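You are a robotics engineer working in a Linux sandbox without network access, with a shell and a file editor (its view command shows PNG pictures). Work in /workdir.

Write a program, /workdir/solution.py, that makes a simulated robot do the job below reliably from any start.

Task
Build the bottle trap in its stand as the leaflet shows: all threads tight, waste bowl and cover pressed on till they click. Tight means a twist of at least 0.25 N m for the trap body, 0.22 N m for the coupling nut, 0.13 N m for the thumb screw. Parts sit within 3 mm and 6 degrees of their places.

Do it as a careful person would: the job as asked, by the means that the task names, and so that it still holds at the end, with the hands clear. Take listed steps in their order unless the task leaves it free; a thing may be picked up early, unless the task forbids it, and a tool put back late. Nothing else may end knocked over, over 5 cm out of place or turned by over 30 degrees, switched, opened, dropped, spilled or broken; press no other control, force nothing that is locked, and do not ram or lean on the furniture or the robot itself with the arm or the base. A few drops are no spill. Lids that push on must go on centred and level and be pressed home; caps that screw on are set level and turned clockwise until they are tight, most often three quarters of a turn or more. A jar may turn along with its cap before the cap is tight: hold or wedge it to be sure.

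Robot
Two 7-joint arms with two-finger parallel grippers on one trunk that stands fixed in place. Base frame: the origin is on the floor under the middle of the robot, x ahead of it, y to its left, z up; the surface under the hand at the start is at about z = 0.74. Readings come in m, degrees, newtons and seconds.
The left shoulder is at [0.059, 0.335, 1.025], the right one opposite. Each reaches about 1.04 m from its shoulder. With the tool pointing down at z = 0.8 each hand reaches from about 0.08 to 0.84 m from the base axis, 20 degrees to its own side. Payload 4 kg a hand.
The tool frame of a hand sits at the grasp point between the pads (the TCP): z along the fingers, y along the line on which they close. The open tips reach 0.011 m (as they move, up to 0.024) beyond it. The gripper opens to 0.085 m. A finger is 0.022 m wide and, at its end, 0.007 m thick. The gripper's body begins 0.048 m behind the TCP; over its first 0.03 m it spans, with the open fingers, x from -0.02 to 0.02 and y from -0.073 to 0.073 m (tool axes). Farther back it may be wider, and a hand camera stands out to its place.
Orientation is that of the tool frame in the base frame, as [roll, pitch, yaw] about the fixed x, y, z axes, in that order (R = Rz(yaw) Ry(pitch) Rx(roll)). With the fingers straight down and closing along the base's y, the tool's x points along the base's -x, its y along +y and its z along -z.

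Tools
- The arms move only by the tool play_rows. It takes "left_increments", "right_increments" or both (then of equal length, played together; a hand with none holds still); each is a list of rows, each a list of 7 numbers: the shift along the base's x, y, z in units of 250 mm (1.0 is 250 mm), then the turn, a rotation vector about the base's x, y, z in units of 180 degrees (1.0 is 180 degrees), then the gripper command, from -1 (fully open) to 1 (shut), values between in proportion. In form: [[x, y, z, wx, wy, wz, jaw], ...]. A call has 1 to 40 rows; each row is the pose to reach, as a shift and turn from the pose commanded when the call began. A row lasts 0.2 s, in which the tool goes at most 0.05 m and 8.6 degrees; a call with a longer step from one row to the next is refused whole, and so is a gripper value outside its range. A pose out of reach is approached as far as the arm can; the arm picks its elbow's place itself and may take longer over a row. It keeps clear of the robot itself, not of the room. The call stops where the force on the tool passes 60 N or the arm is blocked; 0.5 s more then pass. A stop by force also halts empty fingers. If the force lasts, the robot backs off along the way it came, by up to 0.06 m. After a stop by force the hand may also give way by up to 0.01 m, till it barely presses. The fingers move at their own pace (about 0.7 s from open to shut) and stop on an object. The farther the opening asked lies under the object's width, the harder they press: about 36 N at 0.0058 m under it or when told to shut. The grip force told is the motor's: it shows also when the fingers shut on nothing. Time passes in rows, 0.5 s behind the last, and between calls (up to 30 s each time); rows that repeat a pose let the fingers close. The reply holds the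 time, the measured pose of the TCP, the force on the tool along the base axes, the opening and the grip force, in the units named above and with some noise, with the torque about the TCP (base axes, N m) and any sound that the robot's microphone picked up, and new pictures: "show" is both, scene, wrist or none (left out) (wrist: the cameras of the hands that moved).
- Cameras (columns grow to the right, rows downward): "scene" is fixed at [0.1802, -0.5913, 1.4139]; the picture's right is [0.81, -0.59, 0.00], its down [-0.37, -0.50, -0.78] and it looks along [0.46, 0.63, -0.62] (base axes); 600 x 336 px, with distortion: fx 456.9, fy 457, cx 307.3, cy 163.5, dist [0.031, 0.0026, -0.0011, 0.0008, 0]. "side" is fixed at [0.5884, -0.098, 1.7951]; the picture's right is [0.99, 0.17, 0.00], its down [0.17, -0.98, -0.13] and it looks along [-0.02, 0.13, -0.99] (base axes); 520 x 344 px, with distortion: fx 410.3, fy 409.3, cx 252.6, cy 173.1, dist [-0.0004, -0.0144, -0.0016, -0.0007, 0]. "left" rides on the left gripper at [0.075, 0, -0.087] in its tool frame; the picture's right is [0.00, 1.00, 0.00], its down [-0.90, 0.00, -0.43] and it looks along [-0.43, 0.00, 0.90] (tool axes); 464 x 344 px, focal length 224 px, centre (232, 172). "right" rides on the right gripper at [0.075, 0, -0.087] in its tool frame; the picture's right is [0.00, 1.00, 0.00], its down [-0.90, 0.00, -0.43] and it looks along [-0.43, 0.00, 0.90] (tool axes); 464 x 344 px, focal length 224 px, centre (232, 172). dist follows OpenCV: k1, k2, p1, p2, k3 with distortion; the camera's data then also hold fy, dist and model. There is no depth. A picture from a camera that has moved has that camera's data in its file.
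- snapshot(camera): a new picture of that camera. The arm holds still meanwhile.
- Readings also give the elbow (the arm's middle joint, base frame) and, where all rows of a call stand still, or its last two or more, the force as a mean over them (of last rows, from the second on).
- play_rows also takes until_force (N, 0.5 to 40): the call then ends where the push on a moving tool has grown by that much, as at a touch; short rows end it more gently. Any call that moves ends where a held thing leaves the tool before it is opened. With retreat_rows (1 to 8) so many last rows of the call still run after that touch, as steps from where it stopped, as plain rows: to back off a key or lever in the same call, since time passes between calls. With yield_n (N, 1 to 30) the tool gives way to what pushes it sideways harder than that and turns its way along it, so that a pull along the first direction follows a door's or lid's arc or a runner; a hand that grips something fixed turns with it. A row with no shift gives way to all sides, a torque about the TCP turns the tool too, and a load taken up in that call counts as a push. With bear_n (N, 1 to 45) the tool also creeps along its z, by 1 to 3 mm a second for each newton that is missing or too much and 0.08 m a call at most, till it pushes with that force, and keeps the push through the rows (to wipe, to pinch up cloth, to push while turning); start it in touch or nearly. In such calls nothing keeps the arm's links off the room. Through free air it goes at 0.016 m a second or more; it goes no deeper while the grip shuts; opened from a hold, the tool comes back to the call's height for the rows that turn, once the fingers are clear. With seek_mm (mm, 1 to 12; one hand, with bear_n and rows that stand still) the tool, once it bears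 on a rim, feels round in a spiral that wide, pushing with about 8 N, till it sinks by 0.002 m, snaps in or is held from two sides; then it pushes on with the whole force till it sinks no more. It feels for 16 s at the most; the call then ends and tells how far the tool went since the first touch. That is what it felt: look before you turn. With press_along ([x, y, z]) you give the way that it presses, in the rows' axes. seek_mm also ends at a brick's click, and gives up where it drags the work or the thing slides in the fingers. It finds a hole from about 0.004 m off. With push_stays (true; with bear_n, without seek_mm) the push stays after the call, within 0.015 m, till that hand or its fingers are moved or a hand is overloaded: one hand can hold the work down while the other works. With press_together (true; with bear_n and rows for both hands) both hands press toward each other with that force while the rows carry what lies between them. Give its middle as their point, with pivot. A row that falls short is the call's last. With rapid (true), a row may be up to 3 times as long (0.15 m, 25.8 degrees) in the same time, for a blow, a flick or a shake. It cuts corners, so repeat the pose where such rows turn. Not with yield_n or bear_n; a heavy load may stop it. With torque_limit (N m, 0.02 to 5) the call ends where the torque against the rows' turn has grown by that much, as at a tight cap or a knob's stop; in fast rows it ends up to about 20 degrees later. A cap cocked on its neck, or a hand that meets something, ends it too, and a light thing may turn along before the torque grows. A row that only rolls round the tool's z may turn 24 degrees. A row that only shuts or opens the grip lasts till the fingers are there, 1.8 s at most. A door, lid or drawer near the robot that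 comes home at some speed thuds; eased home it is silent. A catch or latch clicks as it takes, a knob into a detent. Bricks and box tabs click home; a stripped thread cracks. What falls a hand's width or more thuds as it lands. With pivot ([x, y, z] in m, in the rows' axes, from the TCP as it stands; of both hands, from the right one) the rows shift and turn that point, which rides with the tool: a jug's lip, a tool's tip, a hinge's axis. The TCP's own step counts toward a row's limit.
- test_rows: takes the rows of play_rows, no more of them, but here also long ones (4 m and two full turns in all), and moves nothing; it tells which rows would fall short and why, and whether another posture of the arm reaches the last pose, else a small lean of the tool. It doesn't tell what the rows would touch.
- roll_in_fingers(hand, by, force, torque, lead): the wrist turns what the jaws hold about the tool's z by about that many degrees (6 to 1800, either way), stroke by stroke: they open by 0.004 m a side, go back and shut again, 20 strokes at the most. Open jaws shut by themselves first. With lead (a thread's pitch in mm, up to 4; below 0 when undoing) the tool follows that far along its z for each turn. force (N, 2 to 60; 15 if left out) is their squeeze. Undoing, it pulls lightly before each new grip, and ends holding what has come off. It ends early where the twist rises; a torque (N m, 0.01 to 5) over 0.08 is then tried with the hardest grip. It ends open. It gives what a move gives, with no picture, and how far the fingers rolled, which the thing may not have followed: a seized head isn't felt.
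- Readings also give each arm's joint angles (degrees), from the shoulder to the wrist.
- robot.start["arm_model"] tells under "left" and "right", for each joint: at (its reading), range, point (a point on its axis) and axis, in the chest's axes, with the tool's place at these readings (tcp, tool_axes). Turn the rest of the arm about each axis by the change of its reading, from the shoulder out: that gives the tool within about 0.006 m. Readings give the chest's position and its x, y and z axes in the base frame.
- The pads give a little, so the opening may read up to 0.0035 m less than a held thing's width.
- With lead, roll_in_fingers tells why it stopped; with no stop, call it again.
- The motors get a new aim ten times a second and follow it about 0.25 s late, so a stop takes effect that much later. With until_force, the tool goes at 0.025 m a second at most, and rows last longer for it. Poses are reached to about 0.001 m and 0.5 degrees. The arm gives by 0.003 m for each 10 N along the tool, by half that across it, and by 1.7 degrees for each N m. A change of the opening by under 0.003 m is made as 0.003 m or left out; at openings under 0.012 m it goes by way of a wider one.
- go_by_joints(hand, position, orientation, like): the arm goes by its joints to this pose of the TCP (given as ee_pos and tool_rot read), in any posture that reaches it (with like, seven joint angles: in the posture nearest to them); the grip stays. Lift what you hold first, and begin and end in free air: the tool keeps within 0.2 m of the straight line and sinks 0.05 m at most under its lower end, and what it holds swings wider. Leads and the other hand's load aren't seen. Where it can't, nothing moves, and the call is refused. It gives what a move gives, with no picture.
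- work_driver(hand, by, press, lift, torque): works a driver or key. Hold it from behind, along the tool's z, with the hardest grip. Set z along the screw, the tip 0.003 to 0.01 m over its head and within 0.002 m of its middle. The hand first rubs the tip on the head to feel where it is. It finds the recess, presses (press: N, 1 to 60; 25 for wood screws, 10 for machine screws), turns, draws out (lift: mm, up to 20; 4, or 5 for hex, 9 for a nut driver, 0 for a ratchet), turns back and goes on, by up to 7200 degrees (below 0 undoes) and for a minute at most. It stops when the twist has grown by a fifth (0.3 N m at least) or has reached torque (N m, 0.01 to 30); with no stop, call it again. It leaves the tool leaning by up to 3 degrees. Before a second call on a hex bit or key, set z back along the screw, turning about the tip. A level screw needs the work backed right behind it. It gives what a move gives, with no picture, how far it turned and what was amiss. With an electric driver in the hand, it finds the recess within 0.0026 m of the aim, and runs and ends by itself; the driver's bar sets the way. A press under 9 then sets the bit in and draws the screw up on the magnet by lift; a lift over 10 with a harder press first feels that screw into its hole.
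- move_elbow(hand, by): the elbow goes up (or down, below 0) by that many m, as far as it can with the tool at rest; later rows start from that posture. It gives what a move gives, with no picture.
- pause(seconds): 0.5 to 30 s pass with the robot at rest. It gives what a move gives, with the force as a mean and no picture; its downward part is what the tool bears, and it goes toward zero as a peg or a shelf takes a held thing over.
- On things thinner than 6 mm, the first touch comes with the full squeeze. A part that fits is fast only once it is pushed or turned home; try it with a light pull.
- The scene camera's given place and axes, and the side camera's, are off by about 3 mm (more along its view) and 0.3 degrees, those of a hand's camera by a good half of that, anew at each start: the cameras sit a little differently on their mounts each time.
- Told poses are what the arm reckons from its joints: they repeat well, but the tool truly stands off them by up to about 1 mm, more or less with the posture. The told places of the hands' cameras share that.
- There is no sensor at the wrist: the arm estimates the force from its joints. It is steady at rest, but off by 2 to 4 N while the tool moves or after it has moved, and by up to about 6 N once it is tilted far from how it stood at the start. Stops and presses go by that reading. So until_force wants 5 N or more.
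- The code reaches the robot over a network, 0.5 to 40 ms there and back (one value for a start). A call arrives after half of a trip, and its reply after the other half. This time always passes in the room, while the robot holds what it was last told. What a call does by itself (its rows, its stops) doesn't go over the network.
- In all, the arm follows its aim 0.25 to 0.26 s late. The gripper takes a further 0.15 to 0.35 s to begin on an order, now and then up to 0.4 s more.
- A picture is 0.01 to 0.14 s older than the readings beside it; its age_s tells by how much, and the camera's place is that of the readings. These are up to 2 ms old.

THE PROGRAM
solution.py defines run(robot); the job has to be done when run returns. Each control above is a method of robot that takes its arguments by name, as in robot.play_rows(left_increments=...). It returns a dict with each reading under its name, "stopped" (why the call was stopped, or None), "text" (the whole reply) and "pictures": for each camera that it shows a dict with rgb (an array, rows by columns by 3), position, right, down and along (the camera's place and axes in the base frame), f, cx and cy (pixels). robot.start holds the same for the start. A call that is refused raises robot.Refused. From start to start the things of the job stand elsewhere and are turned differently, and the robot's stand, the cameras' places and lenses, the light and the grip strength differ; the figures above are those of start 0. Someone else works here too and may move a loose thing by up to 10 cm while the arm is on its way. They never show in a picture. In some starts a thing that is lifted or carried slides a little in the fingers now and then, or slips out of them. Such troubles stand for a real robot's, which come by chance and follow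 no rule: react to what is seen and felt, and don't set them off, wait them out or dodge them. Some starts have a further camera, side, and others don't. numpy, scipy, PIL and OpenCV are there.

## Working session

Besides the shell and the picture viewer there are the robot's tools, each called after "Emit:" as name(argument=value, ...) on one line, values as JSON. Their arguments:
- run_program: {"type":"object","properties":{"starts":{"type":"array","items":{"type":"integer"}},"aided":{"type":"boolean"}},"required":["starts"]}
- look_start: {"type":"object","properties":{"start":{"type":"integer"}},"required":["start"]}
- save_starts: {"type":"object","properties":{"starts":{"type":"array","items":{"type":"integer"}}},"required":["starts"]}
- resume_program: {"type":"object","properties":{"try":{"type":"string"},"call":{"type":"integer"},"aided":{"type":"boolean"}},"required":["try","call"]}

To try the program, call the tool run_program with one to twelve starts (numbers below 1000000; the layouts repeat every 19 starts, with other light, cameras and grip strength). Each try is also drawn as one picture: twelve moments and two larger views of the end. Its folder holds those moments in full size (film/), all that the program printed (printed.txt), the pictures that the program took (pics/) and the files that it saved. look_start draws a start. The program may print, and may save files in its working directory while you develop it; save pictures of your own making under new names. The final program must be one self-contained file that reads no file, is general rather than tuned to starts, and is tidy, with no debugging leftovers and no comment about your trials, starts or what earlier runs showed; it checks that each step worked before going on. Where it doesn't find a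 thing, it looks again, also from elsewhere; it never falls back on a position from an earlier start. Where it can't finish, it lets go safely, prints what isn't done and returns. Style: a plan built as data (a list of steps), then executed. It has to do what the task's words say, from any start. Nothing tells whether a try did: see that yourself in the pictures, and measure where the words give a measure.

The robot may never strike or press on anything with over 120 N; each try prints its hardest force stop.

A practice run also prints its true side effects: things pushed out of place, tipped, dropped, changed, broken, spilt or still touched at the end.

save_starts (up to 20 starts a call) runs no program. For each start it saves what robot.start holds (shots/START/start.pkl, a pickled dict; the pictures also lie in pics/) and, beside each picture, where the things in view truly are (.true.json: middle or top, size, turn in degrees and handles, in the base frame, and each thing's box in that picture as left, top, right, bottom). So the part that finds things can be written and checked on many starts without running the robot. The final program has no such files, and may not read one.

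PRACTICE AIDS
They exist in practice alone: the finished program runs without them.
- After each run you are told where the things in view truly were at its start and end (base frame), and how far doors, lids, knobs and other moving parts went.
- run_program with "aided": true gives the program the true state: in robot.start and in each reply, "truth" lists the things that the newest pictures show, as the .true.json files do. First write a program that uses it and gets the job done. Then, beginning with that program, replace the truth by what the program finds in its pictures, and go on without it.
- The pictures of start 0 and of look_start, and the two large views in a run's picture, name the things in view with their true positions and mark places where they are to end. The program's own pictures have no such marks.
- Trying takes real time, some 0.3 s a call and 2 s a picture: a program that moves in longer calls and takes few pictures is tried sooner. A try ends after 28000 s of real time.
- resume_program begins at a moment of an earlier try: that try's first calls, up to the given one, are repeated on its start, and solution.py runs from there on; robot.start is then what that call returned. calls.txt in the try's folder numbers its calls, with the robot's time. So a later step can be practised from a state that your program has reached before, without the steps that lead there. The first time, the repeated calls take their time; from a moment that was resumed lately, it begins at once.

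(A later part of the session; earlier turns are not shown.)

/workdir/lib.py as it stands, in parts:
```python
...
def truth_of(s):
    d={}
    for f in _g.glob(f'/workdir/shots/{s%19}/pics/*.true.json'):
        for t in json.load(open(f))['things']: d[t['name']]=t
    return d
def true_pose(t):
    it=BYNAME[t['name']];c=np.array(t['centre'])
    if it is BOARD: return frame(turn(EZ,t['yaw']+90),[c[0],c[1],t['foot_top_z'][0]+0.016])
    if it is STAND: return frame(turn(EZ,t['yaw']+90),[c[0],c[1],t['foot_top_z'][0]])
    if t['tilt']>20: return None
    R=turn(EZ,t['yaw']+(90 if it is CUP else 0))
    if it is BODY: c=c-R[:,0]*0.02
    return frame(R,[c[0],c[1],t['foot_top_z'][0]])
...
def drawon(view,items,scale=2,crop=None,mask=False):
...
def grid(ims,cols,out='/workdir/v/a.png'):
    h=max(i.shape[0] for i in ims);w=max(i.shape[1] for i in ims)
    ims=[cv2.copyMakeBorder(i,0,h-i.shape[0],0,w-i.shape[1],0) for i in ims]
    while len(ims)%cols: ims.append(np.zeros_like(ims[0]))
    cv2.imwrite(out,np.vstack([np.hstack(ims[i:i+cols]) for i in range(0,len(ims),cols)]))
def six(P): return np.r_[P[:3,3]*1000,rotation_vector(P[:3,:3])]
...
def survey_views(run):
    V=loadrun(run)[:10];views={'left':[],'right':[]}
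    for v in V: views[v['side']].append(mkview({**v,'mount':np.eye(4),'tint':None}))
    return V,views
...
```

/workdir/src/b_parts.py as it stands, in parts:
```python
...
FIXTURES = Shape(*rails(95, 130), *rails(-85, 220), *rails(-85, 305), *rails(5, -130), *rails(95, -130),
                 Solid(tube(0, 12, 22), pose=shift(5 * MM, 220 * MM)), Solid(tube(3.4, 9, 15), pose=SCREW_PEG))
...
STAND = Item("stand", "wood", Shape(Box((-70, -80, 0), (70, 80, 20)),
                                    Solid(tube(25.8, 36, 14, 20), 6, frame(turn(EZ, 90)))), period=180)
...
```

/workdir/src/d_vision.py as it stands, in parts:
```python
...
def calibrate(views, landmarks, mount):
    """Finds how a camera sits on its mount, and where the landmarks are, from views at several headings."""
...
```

```bash
cd /workdir && cat src/h_build.py src/i_plan.py; cat log.py; cat lg.sh sm.sh mk3.sh
```

```text
# ---------------------------------------------------------------- building

STIFFNESS = 1.5 / MM     # newtons of push for each metre that the aim lies below the hand
STROKE = 270.0
OUTLET_HEADING = -73.0   # in the stand; three turns and a bit later the outlet points as in the leaflet


class Misplaced(Trouble):
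    """A close look has shown that a part is not in its place."""


class Builder(Handler):
    """The skills that the plan calls for."""

    # -- the tower in the stand

    def seat(self, item, spin=0.0, above=0.0):
        return self.scene.stand @ frame(turn(EZ, spin), EZ * (item.seat + above) * MM)

    def spin(self, pose):
        return heading(pose[:3, 0]) - heading(self.scene.stand[:3, 0])

    def rim(self, step):
        return self.scene.stand[2, 3] + step.rim * MM

    def nearest_hand(self):
        return min(self.hands, key=lambda hand: np.linalg.norm(hand.shoulder - self.scene.stand[:3, 3]))

    def find_tower(self, guide, views=(), load=()):
        """The stand's pose; with pictures, the tower is first moved to where they show the guide."""
        scene = self.scene
        if not views:
            return scene.stand
        others = [*scene.others(), *load]
        stand_shows = guide is STAND or max(view.shown(STAND, scene.stand, others) for view in views) > 0.3
        if stand_shows:
            score, stand = track(STAND, scene.stand, views, others, 8 * MM, (5, 5, 0.3, 0.05, 0.05, 3))
            if score < CONVINCING:
                raise TowerMoved("the stand is not where it was")
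            if guide is STAND or np.greater(gap(stand, scene.stand), (2 * MM, 2)).any():
                scene.move_tower(stand)
        if guide is not STAND:
            pose, others = scene.poses[guide], [*scene.others(guide), *load]
            topmost = [(item.shape, scene.poses[item]) for item in {guide, *scene.built[-3:]}]
            found = clearest(topmost, views, 4 * MM, load) @ pose
            found = fit(guide.shape, found, views, (1, 1, 0.3, 0.05, 0.05, 0.05), others, 2)
            if not stand_shows and agreement(guide, found, views, others)[0] < 0.35 * scene.scores[guide]:
                raise TowerMoved(f"the {guide.name} is not where it was")
            scene.move_tower(shift(*(found - pose)[:2, 3]) @ scene.stand)
        return scene.stand

    def refind_tower(self):
        spot = self.scene.stand[:3, 3]
        score, stand = find_slab(STAND, self.look_round(self.nearest_hand(), spot), ground_grid(spot, (0.25, 0.25), 4 * MM))
        if score < CONVINCING:
            raise TowerMoved("the stand is not to be seen")
        self.scene.move_tower(stand)

    def look_at_tower(self, hand, height):
        """Takes slanting pictures of the tower from three sides, between the open fingers."""
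        self.park(self.other(hand))
        hand.opening, views = FULL_OPENING, []
        over = frame(DOWN, (*self.scene.stand[:2, 3], height + 35 * MM))
        for roll in np.array([120, 0, -120]) * np.copysign(1, hand.posture(hand.aim)[2]):
            self.travel(hand, hand.rolled(over, roll) @ shift(x=50 * MM))
            views.append(hand.look())
        return views

    def inspect(self, hand, item):
        """Whether a picture shows the part in the tower as the scene has it."""
        scene, view = self.scene, hand.look()
        pose, others = scene.poses[item], scene.others(item)
        found = fit(item.shape, pose, [view], (2, 2, 3, 3, 3, 3), others)
        score = agreement(item, found, [view], others)[0]
        return score > 0.55 * scene.scores[item] and gap(found, pose)[0] < 2.5 * MM and angle_between(found[:3, 2], EZ) < 3

    def examine(self, hand, step):
        """Finds out whether the step's part is in its place, hangs on the tower or is not there at all."""
        item, scene = step.part, self.scene
        scene.poses[item] = self.seat(item, above=step.rim - item.seat)
        try:
            views = self.look_at_tower(hand, self.rim(step) + item.height)
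        finally:
            del scene.poses[item]
        self.find_tower(step.guide, views)
        seat, others, options = self.seat(item, self.spin(self.last_seen[item]), item.proud), scene.others(), []
        radius, travel = item.shape.cloud[:, 1].max(), self.rim(step) - seat[2, 3]
        for tilt, side in [(0, 0), *itertools.product((5, 11, 19, 30), range(0, 360, 30))]:
            hinge = turn(EZ, side)
            pose = seat @ turned_about(np.eye(4), radius * hinge[:, 0], turn(hinge[:, 1], tilt))
            moves = np.outer(np.arange(0, max(travel - radius * np.radians(tilt), 0) + 3 * MM, 2 * MM), EZ)
            scores = agreement(item, pose, views, others, moves)
            options.append((scores.max() + 0.05 * (tilt == 0), shift(*moves[scores.argmax()]) @ pose))
        poses = [fit(item.shape, pose, views, (1.5, 1.5, 2, 3, 3, 3), others)
                 for _, pose in sorted(options, key=lambda option: -option[0])[:3]]
        score, pose = max(((agreement(item, pose, views, others)[0] * (1.12 if pose is seat else 1), pose)
                           for pose in (seat, *poses)), key=lambda find: find[0])
        if score < 0.5 * scene.scores[item]:
            return
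        if pose[2, 3] + radius * np.radians(angle_between(pose[:3, 2], EZ)) < seat[2, 3] + (4 if item.wall else 2.5) * MM:
            scene.built.append(item)
            pose = seat
        scene.poses[item] = pose

    # -- putting parts in

    def place(self, step):
        """Puts a part in its place in the tower."""
        item, scene = step.part, self.scene
        if item in scene.built:
            return
        if item not in scene.poses:
            self.search([item])
        if item.is_ring and scene.on_tower(scene.poses[item]):
            hand = self.level_ring(step)
        else:
            hand, goal = self.fetch(step)
            (self.drop_over if item.wall else self.insert)(hand, goal, step)
        if item.is_ring or item is SCREW or not self.inspect(hand, item):
            self.examine(hand, step)
        else:
            scene.built.append(item)
        if item not in scene.built:
            raise Misplaced(f"the {item.name} does not sit right")

    def way_in(self, step, pose):
        """The way by which the step's part gets from this pose to its place, or None."""
        item = step.part
        spins = {CUP: SPINS[::4], BODY: [OUTLET_HEADING]}.get(item, SPINS)
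        goals = [self.seat(item, spin, item.proud + step.early) for spin in spins]
        return self.choose(item, pose, goals, self.rim(step) + 8 * MM - goals[0][2, 3])

    def make_way(self, step):
        """Stands the step's part up or moves it to where it can be taken, or else its nearest neighbour farther off."""
        scene, part = self.scene, step.part
        spot, to_be_raised = scene.poses[part][:3, 3], part is not SCREW and not is_upright(part, scene.poses[part])

        def to_tower(place):
            return getattr(self.way_in(step, place), "cost", np.inf)

        def to_its_foot(place):
            foot = (*apply(place, part.shape.middle)[:2], scene.board[2, 3])
            return getattr(self.choose(part, place, [frame(turn(EZ, spin), foot) for spin in SPINS]), "cost", np.inf)

        if to_be_raised and self.relocate(part, to_tower, upright=True):
            return
        if self.relocate(part, to_its_foot if to_be_raised else to_tower):
            return
        loose = [item for item in scene.poses if item is not part and item not in scene.built]
        for item in sorted(loose, key=lambda item: np.linalg.norm(
                apply(scene.poses[item], item.shape.samples) - spot, axis=1).min()):
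            if self.relocate(item, lambda place: 0 if np.linalg.norm(place[:3, 3] - spot) > 0.17 else np.inf):
                return
        raise Trouble(f"no hand can get at the {part.name}")

    def fetch(self, step):
        """Picks the step's part up; returns the hand and the part's place in the stand's frame."""
        item, scene = step.part, self.scene
        for _ in range(6):
            if item.is_ring and scene.poses[item][2, 2] < 0:
                scene.poses[item] = scene.poses[item] @ frame(turn(EX, 180), EZ * item.height)
            way = self.way_in(step, scene.poses[item])
            if way:
                self.pick(item, way)
                return way.hand, inverse(scene.stand) @ way.goal
            self.make_way(step)
        raise Trouble(f"no hand can get at the {item.name}")

    def insert(self, hand, goal, step):
        place = self.thread_in(hand, goal, self.rim(step), partial(self.find_tower, step.guide), 0 if step.early else 4 * MM)
        self.let_go(hand, shift(z=-step.early * MM) @ place)

    def drop_over(self, hand, goal, step):
        """Lets a rubber ring go with the finger tips just above the rim."""
        item, rim = step.part, self.rim(step)
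        place = self.line_up(hand, goal, rim, partial(self.find_tower, step.guide))
        self.check_held(hand, hand.look())
        tool = place @ inverse(hand.in_hand)
        tool = shift(z=rim + 0.5 * MM - apply(tool, hand_cloud(hand.held_width))[:, 2].min()) @ tool
        hand.settle(shift(z=(item.grip + 1.5) * MM) @ tool)
        hand.settle(tool)
        self.let_go(hand)

    def level_ring(self, step):
        """Pins the sides of a hanging ring to the rim, turns it level, draws its high side over the edge and down."""
        item, seat, pose = step.part, self.seat(step.part), self.scene.poses[step.part]
        outside, pose = np.ptp(item.shape.cloud[:, 0]), frame(pose[:3, :3], (*seat[:2, 3], pose[2, 3]))
        hinge = unit(np.cross(pose[:3, 2], EZ))
        rot = turn(hinge, angle_between(pose[:3, 2], EZ)) @ pose[:3, :3]
        level = frame(rot, pose[:3, 3] + MM * EZ + 2.5 * MM * np.cross(hinge, EZ))
        options = [(hand, pinch(outside, -1.5 * MM, heading(hinge @ pose[:3, :3]) + side, pitch).tool, abs(pitch))
                   for hand in self.hands for side in (90, -90) for pitch in range(-45, 46, 5)]
        hand, grasp, _ = min(options, key=lambda option: 0.1 * option[2] + sum(
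            option[0].effort(place @ option[1]) for place in (pose, level)))
        self.park(self.other(hand))
        hand.opening = outside + JAW_ROOM
        self.travel(hand, shift(z=self.rim(step) + 0.03 - pose[2, 3]) @ pose @ grasp)
        hand.feel(pose @ grasp, step=4 * MM)
        hand.settle(pose @ grasp)
        hand.set_opening(outside - 3 * MM)
        hand.play([blend(pose, level, share) @ grasp for share in np.arange(1, 9) / 8])
        lowest = min(level[2, 3], max(seat[2, 3] + 2.5 * MM, level[2, 3] - 15 * MM))
        hand.feel(frame(rot, (*seat[:2, 3], lowest)) @ grasp, 12, 1.5 * MM)
        hand.set_opening(outside + JAW_ROOM)
        self.withdraw(hand)
        return hand

    # -- pressing and screwing

    def reach_for(self, hand, item, roll):
        """Brings the open fingers round a part in the tower; returns the pose in which they are to close."""
        scene, grasp = self.scene, clasp(item.width * MM, item.grip * MM).tool
        hand.opening = item.width * MM + JAW_ROOM
        self.travel(hand, shift(z=item.height - item.grip * MM + 25 * MM) @ hand.rolled(scene.poses[item] @ grasp, roll))
        self.find_tower(item, [hand.look()], [(HAND_BULK, self.other(hand).pose)])
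        tool = hand.rolled(scene.poses[item] @ grasp, roll)
        hand.settle(hand.leaned(shift(z=item.height - item.grip * MM + 5 * MM) @ tool))
        if hand.feel(tool) and hand.pose[2, 3] > tool[2, 3] + 2 * MM:
            raise Trouble(f"the fingers met something beside the {item.name}")
        return tool

    def press(self, step):
        """Pushes a part down, a little harder each time, until it clicks."""
        item, hand = step.part, self.nearest_hand()
        self.park(self.other(hand))
        tool = self.reach_for(hand, item, np.clip(hand.posture(hand.aim)[2], -90, 90))
        hand.settle(tool)
        hand.grip(item, item.width * MM)
        light = hand.force[2]
        while not hand.clicked and hand.force[2] - light < step.push and hand.aim[2, 3] > tool[2, 3] - 0.035:
            hand.play([shift(z=-2.5 * MM) @ hand.aim] * 3)
        self.withdraw(hand)
        if not hand.clicked:
            raise Trouble(f"the {item.name} did not click")
        hand.clicked, self.scene.poses[item] = False, self.seat(item)

    @contextmanager
    def steadying(self, hand):
        """Holds the waste bowl from the side, the camera above the fingers, while something else is done."""
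        scene = self.scene

        def hold(yaw):
            rot = tool_rotation(yaw, -90)
            return frame(rot, apply(scene.poses[BOWL], EZ * 20 * MM) - 8 * MM * rot[:, 2])

        yaw = min(hand.outward * np.arange(60, 165, 15), key=lambda yaw: hand.effort(hold(yaw)))
        self.park(self.other(hand))
        hand.opening = 0.075
        self.travel(hand, hold(yaw) @ shift(z=-0.08))
        self.find_tower(STRAINER, [hand.look()])
        try:
            hand.settle(hold(yaw) @ shift(z=-0.04))
            hand.feel(hold(yaw), step=4 * MM)
            hand.grip(BOWL, 0.05)
            yield
        finally:
            self.withdraw(self.other(hand))
            hand.set_opening(0.075)
            hand.move(hand.aim @ shift(z=-0.08))

    def screw(self, step):
        """Turns a part clockwise, stroke by stroke, until it has twice borne well over the twist that it needs."""
        hand, proofs = self.nearest_hand(), 0
        self.park(self.other(hand))
        with self.steadying(self.other(hand)) if step.steadied else nullcontext():
            self.reach_for(hand, step.part, -STROKE / 2)
            for _ in range(16):
                proofs += self.stroke(hand, step) > 1.3 * step.torque
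                if proofs == 2:
                    break
        self.withdraw(hand)
        if proofs < 2 or self.degrees_left(step) > 180:
            raise Trouble(f"the {step.part.name} is not tight")

    def degrees_left(self, step):
        return 360 * (self.scene.poses[step.part] - self.seat(step.part))[2, 3] / MM / step.lead

    def stroke(self, hand, step):
        """Turns back, grips, turns on and lets go; returns the twist that the part bore at the end."""
        item, scene, left = step.part, self.scene, self.degrees_left(step)
        length = min(STROKE, left + 90)
        start = hand.rolled(scene.poses[item] @ clasp(item.width * MM, item.grip * MM).tool, -STROKE / 2)
        hand.roll(-STROKE / 2 - hand.posture(hand.aim)[2], 20)
        hand.settle(start)
        hand.grip(item, item.width * MM)
        fast, slack, held = np.clip(left - 60, 0, length), hand.torque[2], None

        def bear(share):
            hand.play([shift(z=-share * step.push / STIFFNESS) @ hand.pose] * 2)

        bear(0.3)
        stopped = hand.roll(fast, 20, torque_limit=0.6)
        if fast < length and not stopped:
            bear(1)
            stopped = hand.roll(length - fast, 2.5, torque_limit=1.5 * step.torque)
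        if stopped or length > left:
            bear(1)
            for _ in range(10):
                hand.play([hand.aim @ frame(turn(EZ, 1.5))] * 3)
                if hand.torque[2] - slack > 2.1 * step.torque:
                    break
            held = hand.torque[2]
        turned = (heading(start[:3, 0]) - heading(hand.pose[:3, 0]) + 20) % 360 - 20
        scene.poses[item] = self.seat(item, self.spin(scene.poses[item]) - turned, max(0.0, left - turned) / 360 * step.lead)
        hand.play([hand.pose])
        hand.set_opening(item.width * MM + JAW_ROOM)
        return 0.0 if held is None else held - hand.torque[2]

    # -- troubles

    def clear_hands(self):
        """Puts down what the hands hold and takes them out of the way."""
        for hand in sorted(self.hands, key=lambda hand: hand.pose[2, 2]):
            hand.rest()
            hand.aim = hand.pose
            if hand.holds():
                self.put_away(hand)
            if hand.held:
                self.scene.fallen.add(hand.held)
                self.last_seen[hand.held], hand.held = hand.load, None
            self.withdraw(hand)
            self.park(hand)

    def recover(self, step, trouble):
        """Clears the hands and finds the tower, and a part that got lost over it, again."""
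        self.clear_hands()
        if isinstance(trouble, TowerMoved):
            self.refind_tower()
        pose = self.scene.poses.get(step.part, self.last_seen.get(step.part))
        if step.part not in self.scene.built and self.scene.on_tower(pose) and not isinstance(trouble, Misplaced):
            self.examine(self.nearest_hand(), step)
# ---------------------------------------------------------------- the plan

@dataclass(frozen=True)
class Step:
    """One step of the leaflet (lengths in mm)."""

    skill: object
    part: Item
    guide: Item = None       # the piece on which the part is lined up
    rim: float = 0.0         # height above the board of what the part has to pass
    early: float = 0.0       # how far above its seat the fingers let go of it
    lead: float = 0.0        # of the thread
    torque: float = 0.0      # N m from which the thread is tight
    push: float = 0.0        # N to bear down with
    steadied: bool = False   # whether the other hand holds the bowl


PLAN = [
    Step(Builder.place, CUP, guide=STAND, rim=34),
    Step(Builder.place, SIEVE, guide=CUP, rim=78),
    Step(Builder.place, SEAL, guide=CUP, rim=88),
    Step(Builder.place, BODY, guide=CUP, rim=88),
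    Step(Builder.screw, BODY, lead=2, torque=0.25, push=24),
    Step(Builder.place, PIPE, guide=BODY, rim=141),
    Step(Builder.place, WASHER, guide=PIPE, rim=196),
    Step(Builder.place, SLIP_RING, guide=PIPE, rim=196),
    Step(Builder.place, NUT, guide=PIPE, rim=196),
    Step(Builder.screw, NUT, lead=2, torque=0.22, push=22),
    Step(Builder.place, BOWL, guide=PIPE, rim=196),
    Step(Builder.press, BOWL, push=35),
    Step(Builder.place, GASKET, guide=BOWL, rim=226),
    Step(Builder.place, FIBRE_WASHER, guide=BOWL, rim=226),
    Step(Builder.place, STRAINER, guide=BOWL, rim=227, early=4.5),
    Step(Builder.place, SCREW, guide=STRAINER, rim=230),
    Step(Builder.screw, SCREW, lead=1, torque=0.13, push=6, steadied=True),
    Step(Builder.place, COVER, guide=SCREW, rim=245),
    Step(Builder.press, COVER, push=35),
]
ATTEMPTS = 8


def persist(robot, action, recover=lambda trouble: None):
    """Does something, recovering from troubles and trying again; returns the last trouble if it never works."""
    trouble = None
    for _ in range(ATTEMPTS):
        try:
            if trouble:
                recover(trouble)
            action()
            return None
        except (Trouble, robot.Refused) as error:
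            trouble = error
    return trouble


def run(robot):
    builder, todo = Builder(robot), list(PLAN)
    trouble = persist(robot, builder.survey)
    while todo and not trouble:
        step = todo[0]
        trouble = persist(robot, partial(step.skill, builder, step), partial(builder.recover, step))
        todo = todo if trouble else todo[1:]
    if builder.scene:
        persist(robot, builder.clear_hands)
    if trouble:
        print(f"Stopped: {trouble}. Not done:", ", ".join(f"{step.skill.__name__} the {step.part.name}" for step in todo))
    else:
        print("The bottle trap is built.")
# ---- dev logging
import pickle,time,traceback,sys
np.set_printoptions(suppress=True,precision=2,linewidth=220)
TRUTH={};LOG=open('log.txt','w');CLK=[0,0];VIEWS=[];DEPTH=[0]
def log(*a): print('%4d %6.1f'%(CLK[1],CLK[0]),'  '*DEPTH[0],*a,file=LOG,flush=True)
class Spy:
    def __init__(s,r):
        s._r=r;s.start=r.start;s.Refused=r.Refused
        for t in r.start.get('truth') or []: TRUTH[t['name']]=t
    def __getattr__(s,n):
        f=getattr(s._r,n)
        def g(**k):
            o=f(**k);CLK[1]+=1;CLK[0]=o.get('clock',CLK[0])
            for t in o.get('truth') or []: TRUTH[t['name']]=t
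            ex=[l for l in o.get('text','').split('\n') if l.startswith('heard')]
            if o.get('stopped') or ex or n=='move_elbow': log('!',n,str(o.get('stopped'))[:110],*ex)
            return o
        return g
def mm(P): return np.round(P[:3,3]*1000,1)
def tstr(it):
    t=TRUTH.get({'stand':'trap stand'}.get(it.name,it.name))
    if not t: return ''
    c=np.array(t['centre'])
    if it is BODY and t['tilt']<20: c=c-turn(EZ,t['yaw'])[:,0]*0.02
    return 'TRUE %s yaw %s tilt %s z %s'%(np.round(c[:2]*1000),t['yaw'],t['tilt'],t['foot_top_z'])
def pstr(P): return '%s yaw %.1f tilt %.1f'%(mm(P),heading(P[:3,0]),angle_between(P[:3,2],EZ))
def hstr(h): return '%s %s F%s T%s w %.1f g %.0f'%(h.side[0],mm(h.pose),h.force,h.torque,h.width*1000,h.squeeze)
def wrapm(cls,name,before=None,after=None):
    f=getattr(cls,name)
    def g(*a,**k):
        if before: log(name,before(*a,**k))
        DEPTH[0]+=1
        try: r=f(*a,**k)
        finally: DEPTH[0]-=1
        if after:
            m=after(r,*a,**k)
            if m: log(name+':',m)
        return r
    setattr(cls,name,g)
LAST={}
_track,_agree,_fit=track,agreement,fit
def track(item,*a,**k):
    r=_track(item,*a,**k);LAST[item.name]=r;return r
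def agreement(item,*a,**k):
    r=_agree(item,*a,**k);LAST['score']=r;return r
def fit(*a,**k):
    r=_fit(*a,**k);LAST['fit']=r;return r
def _look(r,h):
    VIEWS.append(dict(side=h.side,call=CLK[1],rgb=np.uint8(h.robot._last['rgb']) if 0 else None,told=r.told,tool=r.tool,w=r.opening,mount=h.mount,tint=h.tint,f=r.focal,c=r.centre,truth=dict(TRUTH),
      held=h.held and h.held.name,in_hand=h.in_hand,poses={i.name:p for i,p in BUILDER[0].scene.poses.items()} if BUILDER[0].scene else {},stand=BUILDER[0].scene and BUILDER[0].scene.stand,board=BUILDER[0].scene and BUILDER[0].scene.board))
    return ''
BUILDER=[None]
wrapm(Handler,'__init__',after=lambda r,s,rb:BUILDER.__setitem__(0,s))
wrapm(Arm,'look',after=_look)
wrapm(Handler,'survey',after=lambda r,s:'\n'+'\n'.join('      %-14s %.2f %s %s'%(i.name,s.scene.scores[i],pstr(p),tstr(i)) for i,p in s.scene.poses.items())+'\n stand '+pstr(s.scene.stand)+tstr(STAND))
wrapm(Handler,'feel_board',after=lambda r,s,h,v:'%s %.2f'%(h.side,h.correction[2]*1000))
wrapm(Handler,'search',before=lambda s,i:[x.name for x in i],after=lambda r,s,i:[(x.name,pstr(s.scene.poses[x]),tstr(x)) for x in i])
wrapm(Handler,'confirm',after=lambda r,s,v,i,**k:'%.2f/%.2f %s %s'%(LAST.get(i.name,[0])[0],s.scene.scores[i],pstr(s.scene.poses[i]),tstr(i)))
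wrapm(Handler,'pick',before=lambda s,i,w:'%s %s pitch %.0f w %.0f cost %.1f posture %s -> %s'%(i.name,w.hand.side,angle_between(w.grasp.tool[:3,2],-EZ),w.grasp.width*1000,w.cost,np.array(w.hand.posture(s.scene.poses[i]@w.grasp.tool)),np.array(w.hand.posture(w.goal@w.grasp.tool))))
wrapm(Handler,'check_held',before=None,after=lambda r,s,h,v:'in hand %s axis %s | %s %s'%(mm(h.in_hand),h.in_hand[:3,2]*57.3,pstr(v.tool@h.in_hand),tstr(h.held)))
wrapm(Handler,'let_go',before=lambda s,h,p=None:' part '+pstr(h.pose@h.in_hand))
wrapm(Arm,'settle',after=lambda r,h,g:SET.append((CLK[1],gap(h.pose,g)[0]*1000)));SET=[]
wrapm(Builder,'level_ring',before=lambda *a:'')
wrapm(Handler,'relocate',before=lambda s,i,*a,**k:(i.name,k))
wrapm(Arm,'feel',after=lambda r,h,g,*a,**k:(r or h.held) and '%s %s goal %s %s'%(r,hstr(h),mm(g),'foot %.1f'%((h.pose@h.in_hand)[2,3]*1000) if h.held else ''))
wrapm(Builder,'find_tower',after=lambda r,s,g,v=None,o=():v and 'shown %.2f stand %.2f yaw %.1f/%s | %s %.2f %s %s'%(v[0].shown(STAND,r,[*s.scene.others(),*o]),LAST.get('stand',[0])[0],heading(r[:3,0]),TRUTH.get('trap stand',{}).get('yaw'),g.name,_agree(g,LAST['fit'],v,[*s.scene.others(g),*o])[0],pstr(LAST['fit']),tstr(g)))
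wrapm(Builder,'inspect',after=lambda r,s,h,i:'%s %.2f %s vs %s %s'%(r,LAST['score'][0],pstr(LAST['fit']),mm(s.scene.poses[i]),tstr(i)))
wrapm(Builder,'stroke',after=lambda r,s,h,st:'twist %.2f left %.0f %s yaw %.1f'%(r,s.degrees_left(st),hstr(h),heading(h.pose[:3,0])))
wrapm(Builder,'examine',after=lambda r,s,h,st:'%s %.2f/%.2f %s %s'%(st.part in s.scene.built,LAST['score'][0],s.scene.scores[st.part],pstr(s.scene.poses[st.part]) if st.part in s.scene.poses else 'ABSENT',tstr(st.part)))
wrapm(Builder,'recover',before=lambda s,st,t:'#### '+repr(t))
wrapm(Builder,'put_away',before=lambda s,h:h.held.name)
wrapm(Arm,'grip',after=lambda r,h,i,w:i not in BUILDER[0].scene.built and hstr(h))
STATES={}
def snap(b,st):
    sc=b.scene;nm=lambda d:{i.name:v for i,v in d.items()}
    STATES[CLK[1]]=dict(step=[i for i,s in enumerate(PLAN) if s is st][0],board=sc.board,stand=sc.stand,poses=nm(sc.poses),scores=nm(sc.scores),built=[i.name for i in sc.built],backdrop=np.float16(sc.backdrop),last=nm(b.last_seen),
        hands=[{k:getattr(h,k) for k in ('correction','mount','tint','aim','opening','clicked','held_width')} for h in b.hands],start={k:v for k,v in START[0].items() if k not in('pictures','truth','text')})
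    return '==== '+st.part.name
def restore(b,S):
    BY={p.name:p for p in PARTS};nm=lambda d:{BY[i]:v for i,v in d.items()}
    sc=b.scene=Scene(S['board'],S['stand']);sc.poses,sc.scores,sc.built,sc.backdrop,b.last_seen=nm(S['poses']),nm(S['scores']),[BY[n] for n in S['built']],np.float64(S['backdrop']),nm(S['last'])
    for h,d in zip(b.hands,S['hands']): h.__dict__.update(d)
START=[None];RESUME=None
_follow=Arm.follow
def follow(h,poses):
    try: _follow(h,poses)
    except Trouble as e:
        k=int(np.argmin([gap(h.pose,p)[0] for p in poses]))
        log('SHORT',hstr(h),'near',k,len(poses),mm(poses[k]),'gap',np.array(gap(h.pose,poses[k]))*(1000,1),'posture',np.array(h.posture(poses[k])),'last',mm(poses[-1]),np.array(h.posture(poses[-1])),'q',h.joints,'elbow',h.elbow,'z',h.pose[:3,2],[l for l in h.reply['text'].split('\n') if not l.startswith(('clock','left','right','chest','truth'))][:3]);raise
Arm.follow=follow
for n in ('place','press','screw'):
    old=getattr(Builder,n);wrapm(Builder,n,before=snap);getattr(Builder,n).__name__=n
    PLAN=[replace(st,skill=getattr(Builder,n)) if st.skill is old else st for st in PLAN]
_run=run
def run(robot):
    global PLAN
    try:
        if RESUME:
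            o=robot.pause(seconds=0.5);robot.start.update({**RESUME['start'],**o});PLAN0=PLAN
            def survey(b): restore(b,RESUME);[h.rest() for h in b.hands]
            Handler.survey=survey;_snap=RESUME['step']
            for i in range(_snap): PLAN[i]=replace(PLAN[i],skill=lambda *a:None)
        START[0]=robot.start;_run(Spy(robot))
    except Exception as e:
        log(traceback.format_exc());print('EXC',repr(e))
    finally: log('settle',np.round([e for _,e in SET],1));pickle.dump(VIEWS,open('views.pkl','wb'));pickle.dump(STATES,open('states.pkl','wb'))
#!/bin/bash
# usage: lg.sh RUN [from-regex] : shows the log
f=$(ls -d runs/$1*/ | head -1)log.txt
if [ -n "$2" ]; then sed -n "/$2/,\$p" $f; else cat $f; fi | grep -v 'the force on the tool changed' | grep -v 'move_elbow None' | grep -v '^    \(try\|[~ ]*\^\)' | cut -c1-${W:-230}
#!/bin/bash
# usage: sm.sh RUN : troubles of each start
for d in runs/$1_start*; do echo "== $d: $(tail -1 $d/calls.txt | cut -d' ' -f1,2) | $(tail -1 $d/printed.txt | cut -c1-150)"; grep -a '####\|relocate\|SHORT\|Traceback' $d/log.txt | cut -c1-${W:-130} | head -${N:-14}; done
#!/bin/bash
(for f in src/*.py; do cat $f; echo; echo; done; cat log.py "$@") > solution.py
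```

```bash
cd /workdir && cat lib.py; ls runs | tail -20; df -h /workdir | tail -1; W=170 ./lg.sh 055_start1 | head -60
```

```text
import glob as _g
for _f in sorted(_g.glob('/workdir/src/*.py')): exec(compile(open(_f).read(),_f,'exec'))
import json,pickle,time
np.set_printoptions(suppress=True,precision=3,linewidth=220)
BYNAME={p.name:p for p in PARTS};BYNAME['trap stand']=STAND;BYNAME['trap parts board']=BOARD
def truth_of(s):
    d={}
    for f in _g.glob(f'/workdir/shots/{s%19}/pics/*.true.json'):
        for t in json.load(open(f))['things']: d[t['name']]=t
    return d
def true_pose(t):
    it=BYNAME[t['name']];c=np.array(t['centre'])
    if it is BOARD: return frame(turn(EZ,t['yaw']+90),[c[0],c[1],t['foot_top_z'][0]+0.016])
    if it is STAND: return frame(turn(EZ,t['yaw']+90),[c[0],c[1],t['foot_top_z'][0]])
    if t['tilt']>20: return None
    R=turn(EZ,t['yaw']+(90 if it is CUP else 0))
    if it is BODY: c=c-R[:,0]*0.02
    return frame(R,[c[0],c[1],t['foot_top_z'][0]])
def load005(s):
    D=pickle.load(open(f'/workdir/runs/005_start{s}/views.pkl','rb'))
    return D['truth'],[(v['side'],v['tag'],View(v['pic'],frame(v['R'],v['p']),v['w'],np.eye(4))) for v in D['views']]
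def drawon(view,items,scale=2,crop=None,mask=False):
    im=np.clip(view.raw[:,:,::-1],0,255).astype(np.uint8)
    if mask: im[~view.free]=im[~view.free]//2+np.array([60,0,0],np.uint8)
    im=cv2.resize(im,None,fx=scale,fy=scale,interpolation=cv2.INTER_CUBIC)
    for sh,P in items:
        uv=view.project(apply(P,view.outline(sh,P,pixels=5/scale)[0]))
        for q in (uv+0.5)*scale-0.5: cv2.circle(im,(int(round(q[0])),int(round(q[1]))),0 if scale<2.5 else 1,(255,0,255),-1)
    if crop is not None: im=im[int(crop[1]*scale):int(crop[3]*scale),int(crop[0]*scale):int(crop[2]*scale)]
    return im[::-1,::-1].copy()
def grid(ims,cols,out='/workdir/v/a.png'):
    h=max(i.shape[0] for i in ims);w=max(i.shape[1] for i in ims)
    ims=[cv2.copyMakeBorder(i,0,h-i.shape[0],0,w-i.shape[1],0) for i in ims]
    while len(ims)%cols: ims.append(np.zeros_like(ims[0]))
    cv2.imwrite(out,np.vstack([np.hstack(ims[i:i+cols]) for i in range(0,len(ims),cols)]))
def six(P): return np.r_[P[:3,3]*1000,rotation_vector(P[:3,:3])]
def loadv(path):
    D=pickle.load(open(_g.glob(f'/workdir/runs/{path}/views.pkl')[0],'rb'))
    return D['truth'],[(v['side'],v['tag'],View(v['pic'],frame(v['R'],v['p']),v['w'],np.eye(4))) for v in D['views']]
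def loadrun(run):
    d=(_g.glob(f'/workdir/runs/{run}/')+_g.glob(f'/workdir/runs/{run}*/'))[0];V=pickle.load(open(d+'views.pkl','rb'))
    fs=[f for f in sorted(_g.glob(d+'pics/*.png'),key=lambda f:int(f.split('/')[-1].split('_')[0])) if not f.split('/')[-1].startswith('000_')]
    assert len(fs)==len(V),(len(fs),len(V))
    for v,f in zip(V,fs): v['file']=f
    return V
def mkview(v):
    t=v['told'];pic=dict(rgb=cv2.imread(v['file'])[:,:,::-1],right=t[:3,0],down=t[:3,1],along=t[:3,2],position=t[:3,3],f=v['f'],cx=v['c'][0]+0.5,cy=v['c'][1]+0.5)
    return View(pic,v['tool'],v['w'],v['mount'],v['tint'])
def others_of(v,*wo): return [(BYNAME[n].shape,p) for n,p in v['poses'].items() if n not in [i.name for i in wo]]
def around(view,point,half=60):
    u=view.project(np.array(point));u=np.clip(u,half,view.size-half);return (u[0]-half,u[1]-half,u[0]+half,u[1]+half)
def rundir(s): return _g.glob(f'/workdir/runs/04[56]_start{s}/')[0]
class FakeRobot:
    def __init__(s,start): s.start=start
def load_scene(s):
    D=pickle.load(open(rundir(s)+'scene.pkl','rb'))
    b=Builder(FakeRobot(D['start']));sc=Scene(D['board'],D['stand']);sc.backdrop=D['backdrop']
    sc.poses={BYNAME[n]:p for n,p in D['poses'].items()};sc.scores={BYNAME[n]:p for n,p in D['scores'].items()};b.scene=sc
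    return b
def survey_views(run):
    V=loadrun(run)[:10];views={'left':[],'right':[]}
    for v in V: views[v['side']].append(mkview({**v,'mount':np.eye(4),'tint':None}))
    return V,views
def recal(run):
    V,views=survey_views(run);board,stand=V[-1]['board'],V[-1]['stand'];board,stand=V[2]['board'],V[2]['stand'];found=[];mounts={}
    for side in views:
        mounts[side],poses=calibrate(views[side],[(BOARD.shape,board),(STAND.shape,stand)]);found.append(poses)
    board,stand=(blend(*pair,0.5) for pair in zip(*found))
    return V,views,mounts,found,Scene(board,stand)
def runof(s): return rundir(s).split('/')[-2]
def resurvey(s):
    V,views=survey_views(runof(s));b=load_scene(s);b.scene=Scene(V[2]['board'],V[2]['stand'])
    b.find_board=lambda:{h:views[h.side][:1] for h in b.hands}
    b.look_round=lambda h,p:views[h.side][1:]
    b.feel_board=lambda *a:None
    b.search=lambda items:print('MISSING',[i.name for i in items])
    b.survey();return b,V,views
047_start1
047_start2
047_start3
047_start5
048_start1
048_start10
048_start2
048_start4
049_start1
050_start1
051_start1
052_start1
053_start1
054_start1
055_start1
055_start3
055_start4
055_start5
055_start6
055_start9
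/dev/vda        252G  3.3G   78G   4% /
  38   97.9      feel: True r [ 543.7 -189.   779.5] F[-0.1 -1.2  2.6] T[-0.05  0.18  0.21] w 30.4 g 0 goal [ 543.4 -188.7  765.8] 
  39   98.7    feel_board: right 0.33
  43  113.0      feel: True l [571.6 141.2 779.6] F[-1.6  0.5  1.4] T[0.01 0.   0.01] w 29.6 g 0 goal [571.1 141.3 765.8] 
  44  114.5    feel_board: left 0.23
  44  114.5  survey: 
      waste strainer 0.83 [ 485.1 -259.3  756.3] yaw 0.0 tilt 0.1 TRUE [ 487. -256.] yaw -54.0 tilt 0 z [0.756, 0.775]
      fibre washer   0.83 [ 639.2 -131.4  763.2] yaw 0.0 tilt 0.0 TRUE [ 641. -129.] yaw -90.0 tilt 0 z [0.763, 0.767]
      waste cover    0.83 [ 630.6 -297.   756.4] yaw 0.0 tilt 0.0 TRUE [ 632. -294.] yaw -53.0 tilt 0 z [0.756, 0.775]
      waste bowl     0.77 [ 458.7 -131.9  756.4] yaw -0.1 tilt 0.1 TRUE [ 461. -129.] yaw -90.0 tilt 0 z [0.756, 0.804]
      waste gasket   0.75 [ 548.9 -131.6  763.3] yaw -0.0 tilt 0.0 TRUE [ 551. -129.] yaw -90.0 tilt 0 z [0.763, 0.768]
      trap cup       0.75 [455.8 -12.9 755. ] yaw 67.5 tilt 0.1 TRUE [459. -11.] yaw -23.0 tilt 0 z [0.756, 0.814]
      thumb screw    0.69 [ 665.  -187.2  764.8] yaw 169.0 tilt 90.0 TRUE [ 660. -206.] yaw 169.0 tilt 90 z [0.754, 0.776]
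      hair sieve     0.62 [489.6 115.8 756. ] yaw 0.6 tilt 0.1 TRUE [491. 117.] yaw 179.0 tilt 0 z [0.756, 0.805]
      trap body      0.57 [643.8 221.4 755.9] yaw 94.9 tilt 0.2 TRUE [641. 221.] yaw 90.0 tilt 0 z [0.756, 0.832]
      coupling nut   0.55 [639.1 342.8 756.2] yaw 0.3 tilt 0.1 TRUE [641. 339.] yaw 60.0 tilt 0 z [0.756, 0.785]
      dip pipe       0.51 [549.9 258.2 756.2] yaw -0.4 tilt 0.1 TRUE [547. 255.] yaw 146.0 tilt 0 z [0.756, 0.883]
      pipe washer    0.51 [459.7 225.1 756.2] yaw 0.0 tilt 0.0 TRUE [461. 221.] yaw -90.0 tilt 0 z [0.763, 0.77]
      slip ring      0.49 [460.9 312.  756.1] yaw 0.0 tilt 0.0 TRUE [461. 306.] yaw -90.0 tilt 0 z [0.763, 0.768]
      cup seal       0.40 [646.4 129.1 754.2] yaw 0.8 tilt 2.8 TRUE [641. 131.] yaw -90.0 tilt 0 z [0.763, 0.768]
 stand [583.8  -1.1 755.8] yaw -0.0 tilt 0.0TRUE [586.   1.] yaw -90.0 tilt 0 z [0.756, 0.79]
  44  114.5  place ==== trap cup
  44  114.5    pick trap cup right pitch 0 w 52 cost 3.5 posture [ 0.52 47.8   1.59] -> [ 0.63 65.67  2.59]
  49  126.6      confirm: 0.73/0.75 [456.9 -14.  755. ] yaw 67.5 tilt 0.0 TRUE [459. -11.] yaw -23.0 tilt 0 z [0.756, 0.814]
  52  128.8      confirm: 0.64/0.75 [456.8 -14.  755.1] yaw 67.5 tilt 0.1 TRUE [459. -11.] yaw -23.0 tilt 0 z [0.756, 0.814]
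  68  142.4      grip: r [456.2 -14.  820. ] F[ 1.1 -1.6  1. ] T[0.14 0.23 0.13] w 51.7 g 34
  72  147.1    check_held: in hand [ 0.2 -0.2 64.9] axis [  0.4   -0.12 -57.3 ] | [535.7 -27.8 801.4] yaw 118.0 tilt 0.2 TRUE [538. -25.] yaw -31.0 tilt 0 z [0.802, 0.86]
  72  147.1    find_tower: shown 0.76 stand 0.81 yaw 0.1/-90.0 | stand 0.81 [584.1  -1.3 755.8] yaw 0.1 tilt 0.0 TRUE [586.   1.] yaw -90.0 tilt 0 z [0.756, 0.79]
  82  157.8    feel: True r [583.2  -0.8 851.3] F[ 0.7 -2.   1.5] T[0.1  0.23 0.04] w 51.7 g 34 goal [583.4  -1.3 836.7] foot 786.4
  87  161.2    check_held: in hand [ 0.2  0.4 64.9] axis [  0.47  -0.09 -57.3 ] | [535.3  24.5 802.2] yaw 119.5 tilt 0.3 TRUE [538.  27.] yaw -88.0 tilt 0 z [0.803, 0.861
  87  161.2    find_tower: shown 0.76 stand 0.82 yaw 0.1/-90.0 | stand 0.82 [584.3  -1.8 755.8] yaw 0.1 tilt 0.0 TRUE [586.   1.] yaw -90.0 tilt 0 z [0.756, 0.79]
  97  171.8    feel: True r [583.9  -0.2 851.7] F[0.1 0.3 2. ] T[-0.25  0.25  0.1 ] w 51.7 g 34 goal [584.5  -1.1 836.6] foot 786.9
 102  175.2    check_held: in hand [ 0.3  0.1 64.8] axis [  0.38  -0.07 -57.3 ] | [581.9  51.8 801.6] yaw 61.8 tilt 0.3 TRUE [584.  54.] yaw -148.0 tilt 1 z [0.802, 0.861
 102  175.2    find_tower: shown 0.78 stand 0.80 yaw 0.2/-90.0 | stand 0.80 [584.1  -2.1 755.8] yaw 0.2 tilt 0.0 TRUE [586.   1.] yaw -90.0 tilt 0 z [0.756, 0.79]
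 112  184.8    feel: True r [583.9  -0.  851.6] F[ 3.2 -0.4  1.2] T[0.07 0.34 0.08] w 51.7 g 35 goal [584.   -1.4 836.6] foot 786.8
 121  193.3    feel: False r [584.   -0.5 840.2] F[0.8 0.2 6.9] T[-0.16  0.64  0.13] w 51.7 g 34 goal [584.1  -1.4 836.6] foot 775.4
 121  193.3    let_go  part [584.4  -1.2 775.4] yaw 57.4 tilt 0.3
 126  197.1    inspect: True 0.71 [583.9  -1.4 776. ] yaw 56.3 tilt 0.3 vs [584.1  -2.1 775.8] TRUE [586.   1.] yaw -152.0 tilt 0 z [0.776, 0.834]
 126  197.1  place ==== hair sieve
 126  197.1    pick hair sieve left pitch 0 w 45 cost 3.4 posture [ 0.49 44.28  2.44] -> [ 0.64 68.31 -2.89]
 130  206.4      confirm: 0.72/0.62 [496.5 117.8 756.1] yaw 0.6 tilt 0.0 TRUE [491. 117.] yaw 179.0 tilt 0 z [0.756, 0.805]
 133  209.3      confirm: 0.71/0.62 [496.2 117.6 756.1] yaw 0.6 tilt 0.1 TRUE [491. 117.] yaw 179.0 tilt 0 z [0.756, 0.805]
 149  222.4      grip: l [496.6 117.2 818.5] F[-2.1  0.  -0.6] T[-0.12 -0.28 -0.07] w 44.3 g 35
 153  227.2    check_held: in hand [-0.5  0.3 62.5] axis [  0.34   0.01 -57.3 ] | [536.6  24.5 846.3] yaw 0.2 tilt 0.2 TRUE [531.  24.] yaw 179.0 tilt 0 z [0.846, 0.895]
 153  227.2    find_tower: shown 0.69 stand 0.73 yaw -0.1/-90.0 | trap cup 0.77 [591.5   1.5 775.7] yaw 57.1 tilt 0.0 TRUE [586.   1.] yaw -152.0 tilt 0 z [0.776, 0.834]
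 163  239.5    feel: False l [592.3   1.5 857. ] F[-1.4  1.6  6. ] T[ 0.08  0.29 -0.04] w 44.3 g 35 goal [591.7   1.8 853.2] foot 794.6
 163  239.5    let_go  part [591.9   1.3 794.6] yaw 0.1 tilt 0.1
 168  243.6    inspect: True 0.73 [591.6   1.8 794.5] yaw 0.1 tilt 0.7 vs [591.5   1.5 794.8] TRUE [586.   1.] yaw 178.0 tilt 0 z [0.795, 0.844]
 168  243.6  place ==== cup seal
 168  243.6    relocate ('cup seal', {})
 168  243.6    relocate ('trap body', {})
 168  243.6      pick trap body left pitch 0 w 42 cost 3.2 posture [ 0.61 62.5  14.06] -> [ 0.46 44.39  0.36]
 171  275.4        confirm: 0.69/0.57 [646.8 222.  755.9] yaw 95.6 tilt 0.0 TRUE [641. 221.] yaw 90.0 tilt 0 z [0.756, 0.832]
 174  277.7        confirm: 0.66/0.57 [646.3 222.3 755.9] yaw 94.7 tilt 0.0 TRUE [641. 221.] yaw 90.0 tilt 0 z [0.756, 0.832]
 190  290.9        grip: l [646.4 222.8 845. ] F[ 0.   1.  -0.6] T[-0.35 -0.06 -0.14] w 42.0 g 35
 194  296.3      check_held: in hand [ 0.2  0.3 89.1] axis [ -0.01   0.11 -57.3 ] | [463.3 148.9 903.1] yaw 95.1 tilt 0.3 TRUE [458. 148.] yaw 91.0 tilt 0 z [0.903, 0.98]
 196  301.2      feel: True l [463.7 149.8 844.9] F[1.  1.6 1.1] T[-0.14  0.17 -0.14] w 42.0 g 35 goal [463.  149.4 841.3] foot 755.8
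 196  301.2      let_go  part [463.3 149.7 755.8] yaw 95.1 tilt 0.3
 198  303.3      search ['trap body']
 211  322.8      search: [('trap body', '[456.9 147.9 755.6] yaw 84.8 tilt 0.2', 'TRUE [458. 149.] yaw 91.0 tilt 0 z [0.756, 0.832]')]
 211  322.8    relocate ('cup seal', {})
```

```bash
cd /workdir && cat > w1.py <<'E'
from lib import *
V,views=survey_views('055_start1')
for v in V: print(v['side'],v['call'],six(v['board']) if v['board'] is not None else None, six(v['stand']) if v['stand'] is not None else None)
T=truth_of(1);print(six(true_pose(T['trap parts board'])),six(true_pose(T['trap stand'])))
board,stand=V[2]['board'],V[2]['stand']
for side in views:
    found=(board,stand);m=np.eye(4)
    for k in range(3):
        m,found=calibrate(views[side],list(zip((FIXTURES,STAND.shape),found)),m)
        print(side,k,six(m),six(found[0]),six(found[1]))
    if side=='left': ims=[drawon(v,[(FIXTURES,found[0]),(STAND.shape,found[1])],scale=1.3) for v in views[side]]
    else: ims+=[drawon(v,[(FIXTURES,found[0]),(STAND.shape,found[1])],scale=1.3) for v in views[side][:1]]
grid(ims,3)
E
python3 w1.py
```

```text
left 3 None None
right 6 None None
left 11 [541.578  -4.844 756.     -0.021   0.002  -0.281] [581.759  -3.484 756.      0.002  -0.011   0.046]
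left 14 [541.578  -4.844 756.     -0.021   0.002  -0.281] [581.759  -3.484 756.      0.002  -0.011   0.046]
left 17 [541.578  -4.844 756.     -0.021   0.002  -0.281] [581.759  -3.484 756.      0.002  -0.011   0.046]
left 20 [541.578  -4.844 756.     -0.021   0.002  -0.281] [581.759  -3.484 756.      0.002  -0.011   0.046]
right 25 [541.578  -4.844 756.     -0.021   0.002  -0.281] [581.759  -3.484 756.      0.002  -0.011   0.046]
right 28 [541.578  -4.844 756.     -0.021   0.002  -0.281] [581.759  -3.484 756.      0.002  -0.011   0.046]
right 32 [541.578  -4.844 756.     -0.021   0.002  -0.281] [581.759  -3.484 756.      0.002  -0.011   0.046]
right 36 [541.578  -4.844 756.     -0.021   0.002  -0.281] [581.759  -3.484 756.      0.002  -0.011   0.046]
[546.   1. 756.   0.   0.   0.] [586.   1. 756.   0.   0.   0.]
left 0 [ 1.09  -0.738 -0.531 -0.063  0.071  0.009] [541.804  -3.465 756.102  -0.035  -0.003  -0.278] [582.408  -3.896 755.897   0.002  -0.008  -0.061]
left 1 [ 1.487 -1.193 -0.752 -0.099  0.046 -0.011] [541.524  -3.661 756.204  -0.046  -0.008  -0.183] [581.936  -4.003 755.792   0.001  -0.007  -0.173]
left 2 [ 1.467 -1.133 -0.907 -0.074  0.049 -0.009] [541.231  -3.698 756.297  -0.055  -0.011  -0.186] [581.832  -4.094 755.696   0.     -0.007  -0.188]
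right 0 [-0.72   1.374 -2.087 -0.036  0.056  0.041] [545.588   1.261 756.124  -0.015  -0.001   0.117] [585.631   1.822 755.851   0.003  -0.008   0.078]
right 1 [-0.701  1.422 -2.085 -0.027  0.055  0.038] [545.576   1.246 756.215  -0.009  -0.003   0.116] [585.636   1.878 755.735   0.003  -0.006   0.075]
right 2 [-0.708  1.449 -2.078 -0.021  0.056  0.038] [545.575   1.234 756.281  -0.004  -0.004   0.116] [585.644   1.92  755.644   0.004  -0.004   0.075]
```

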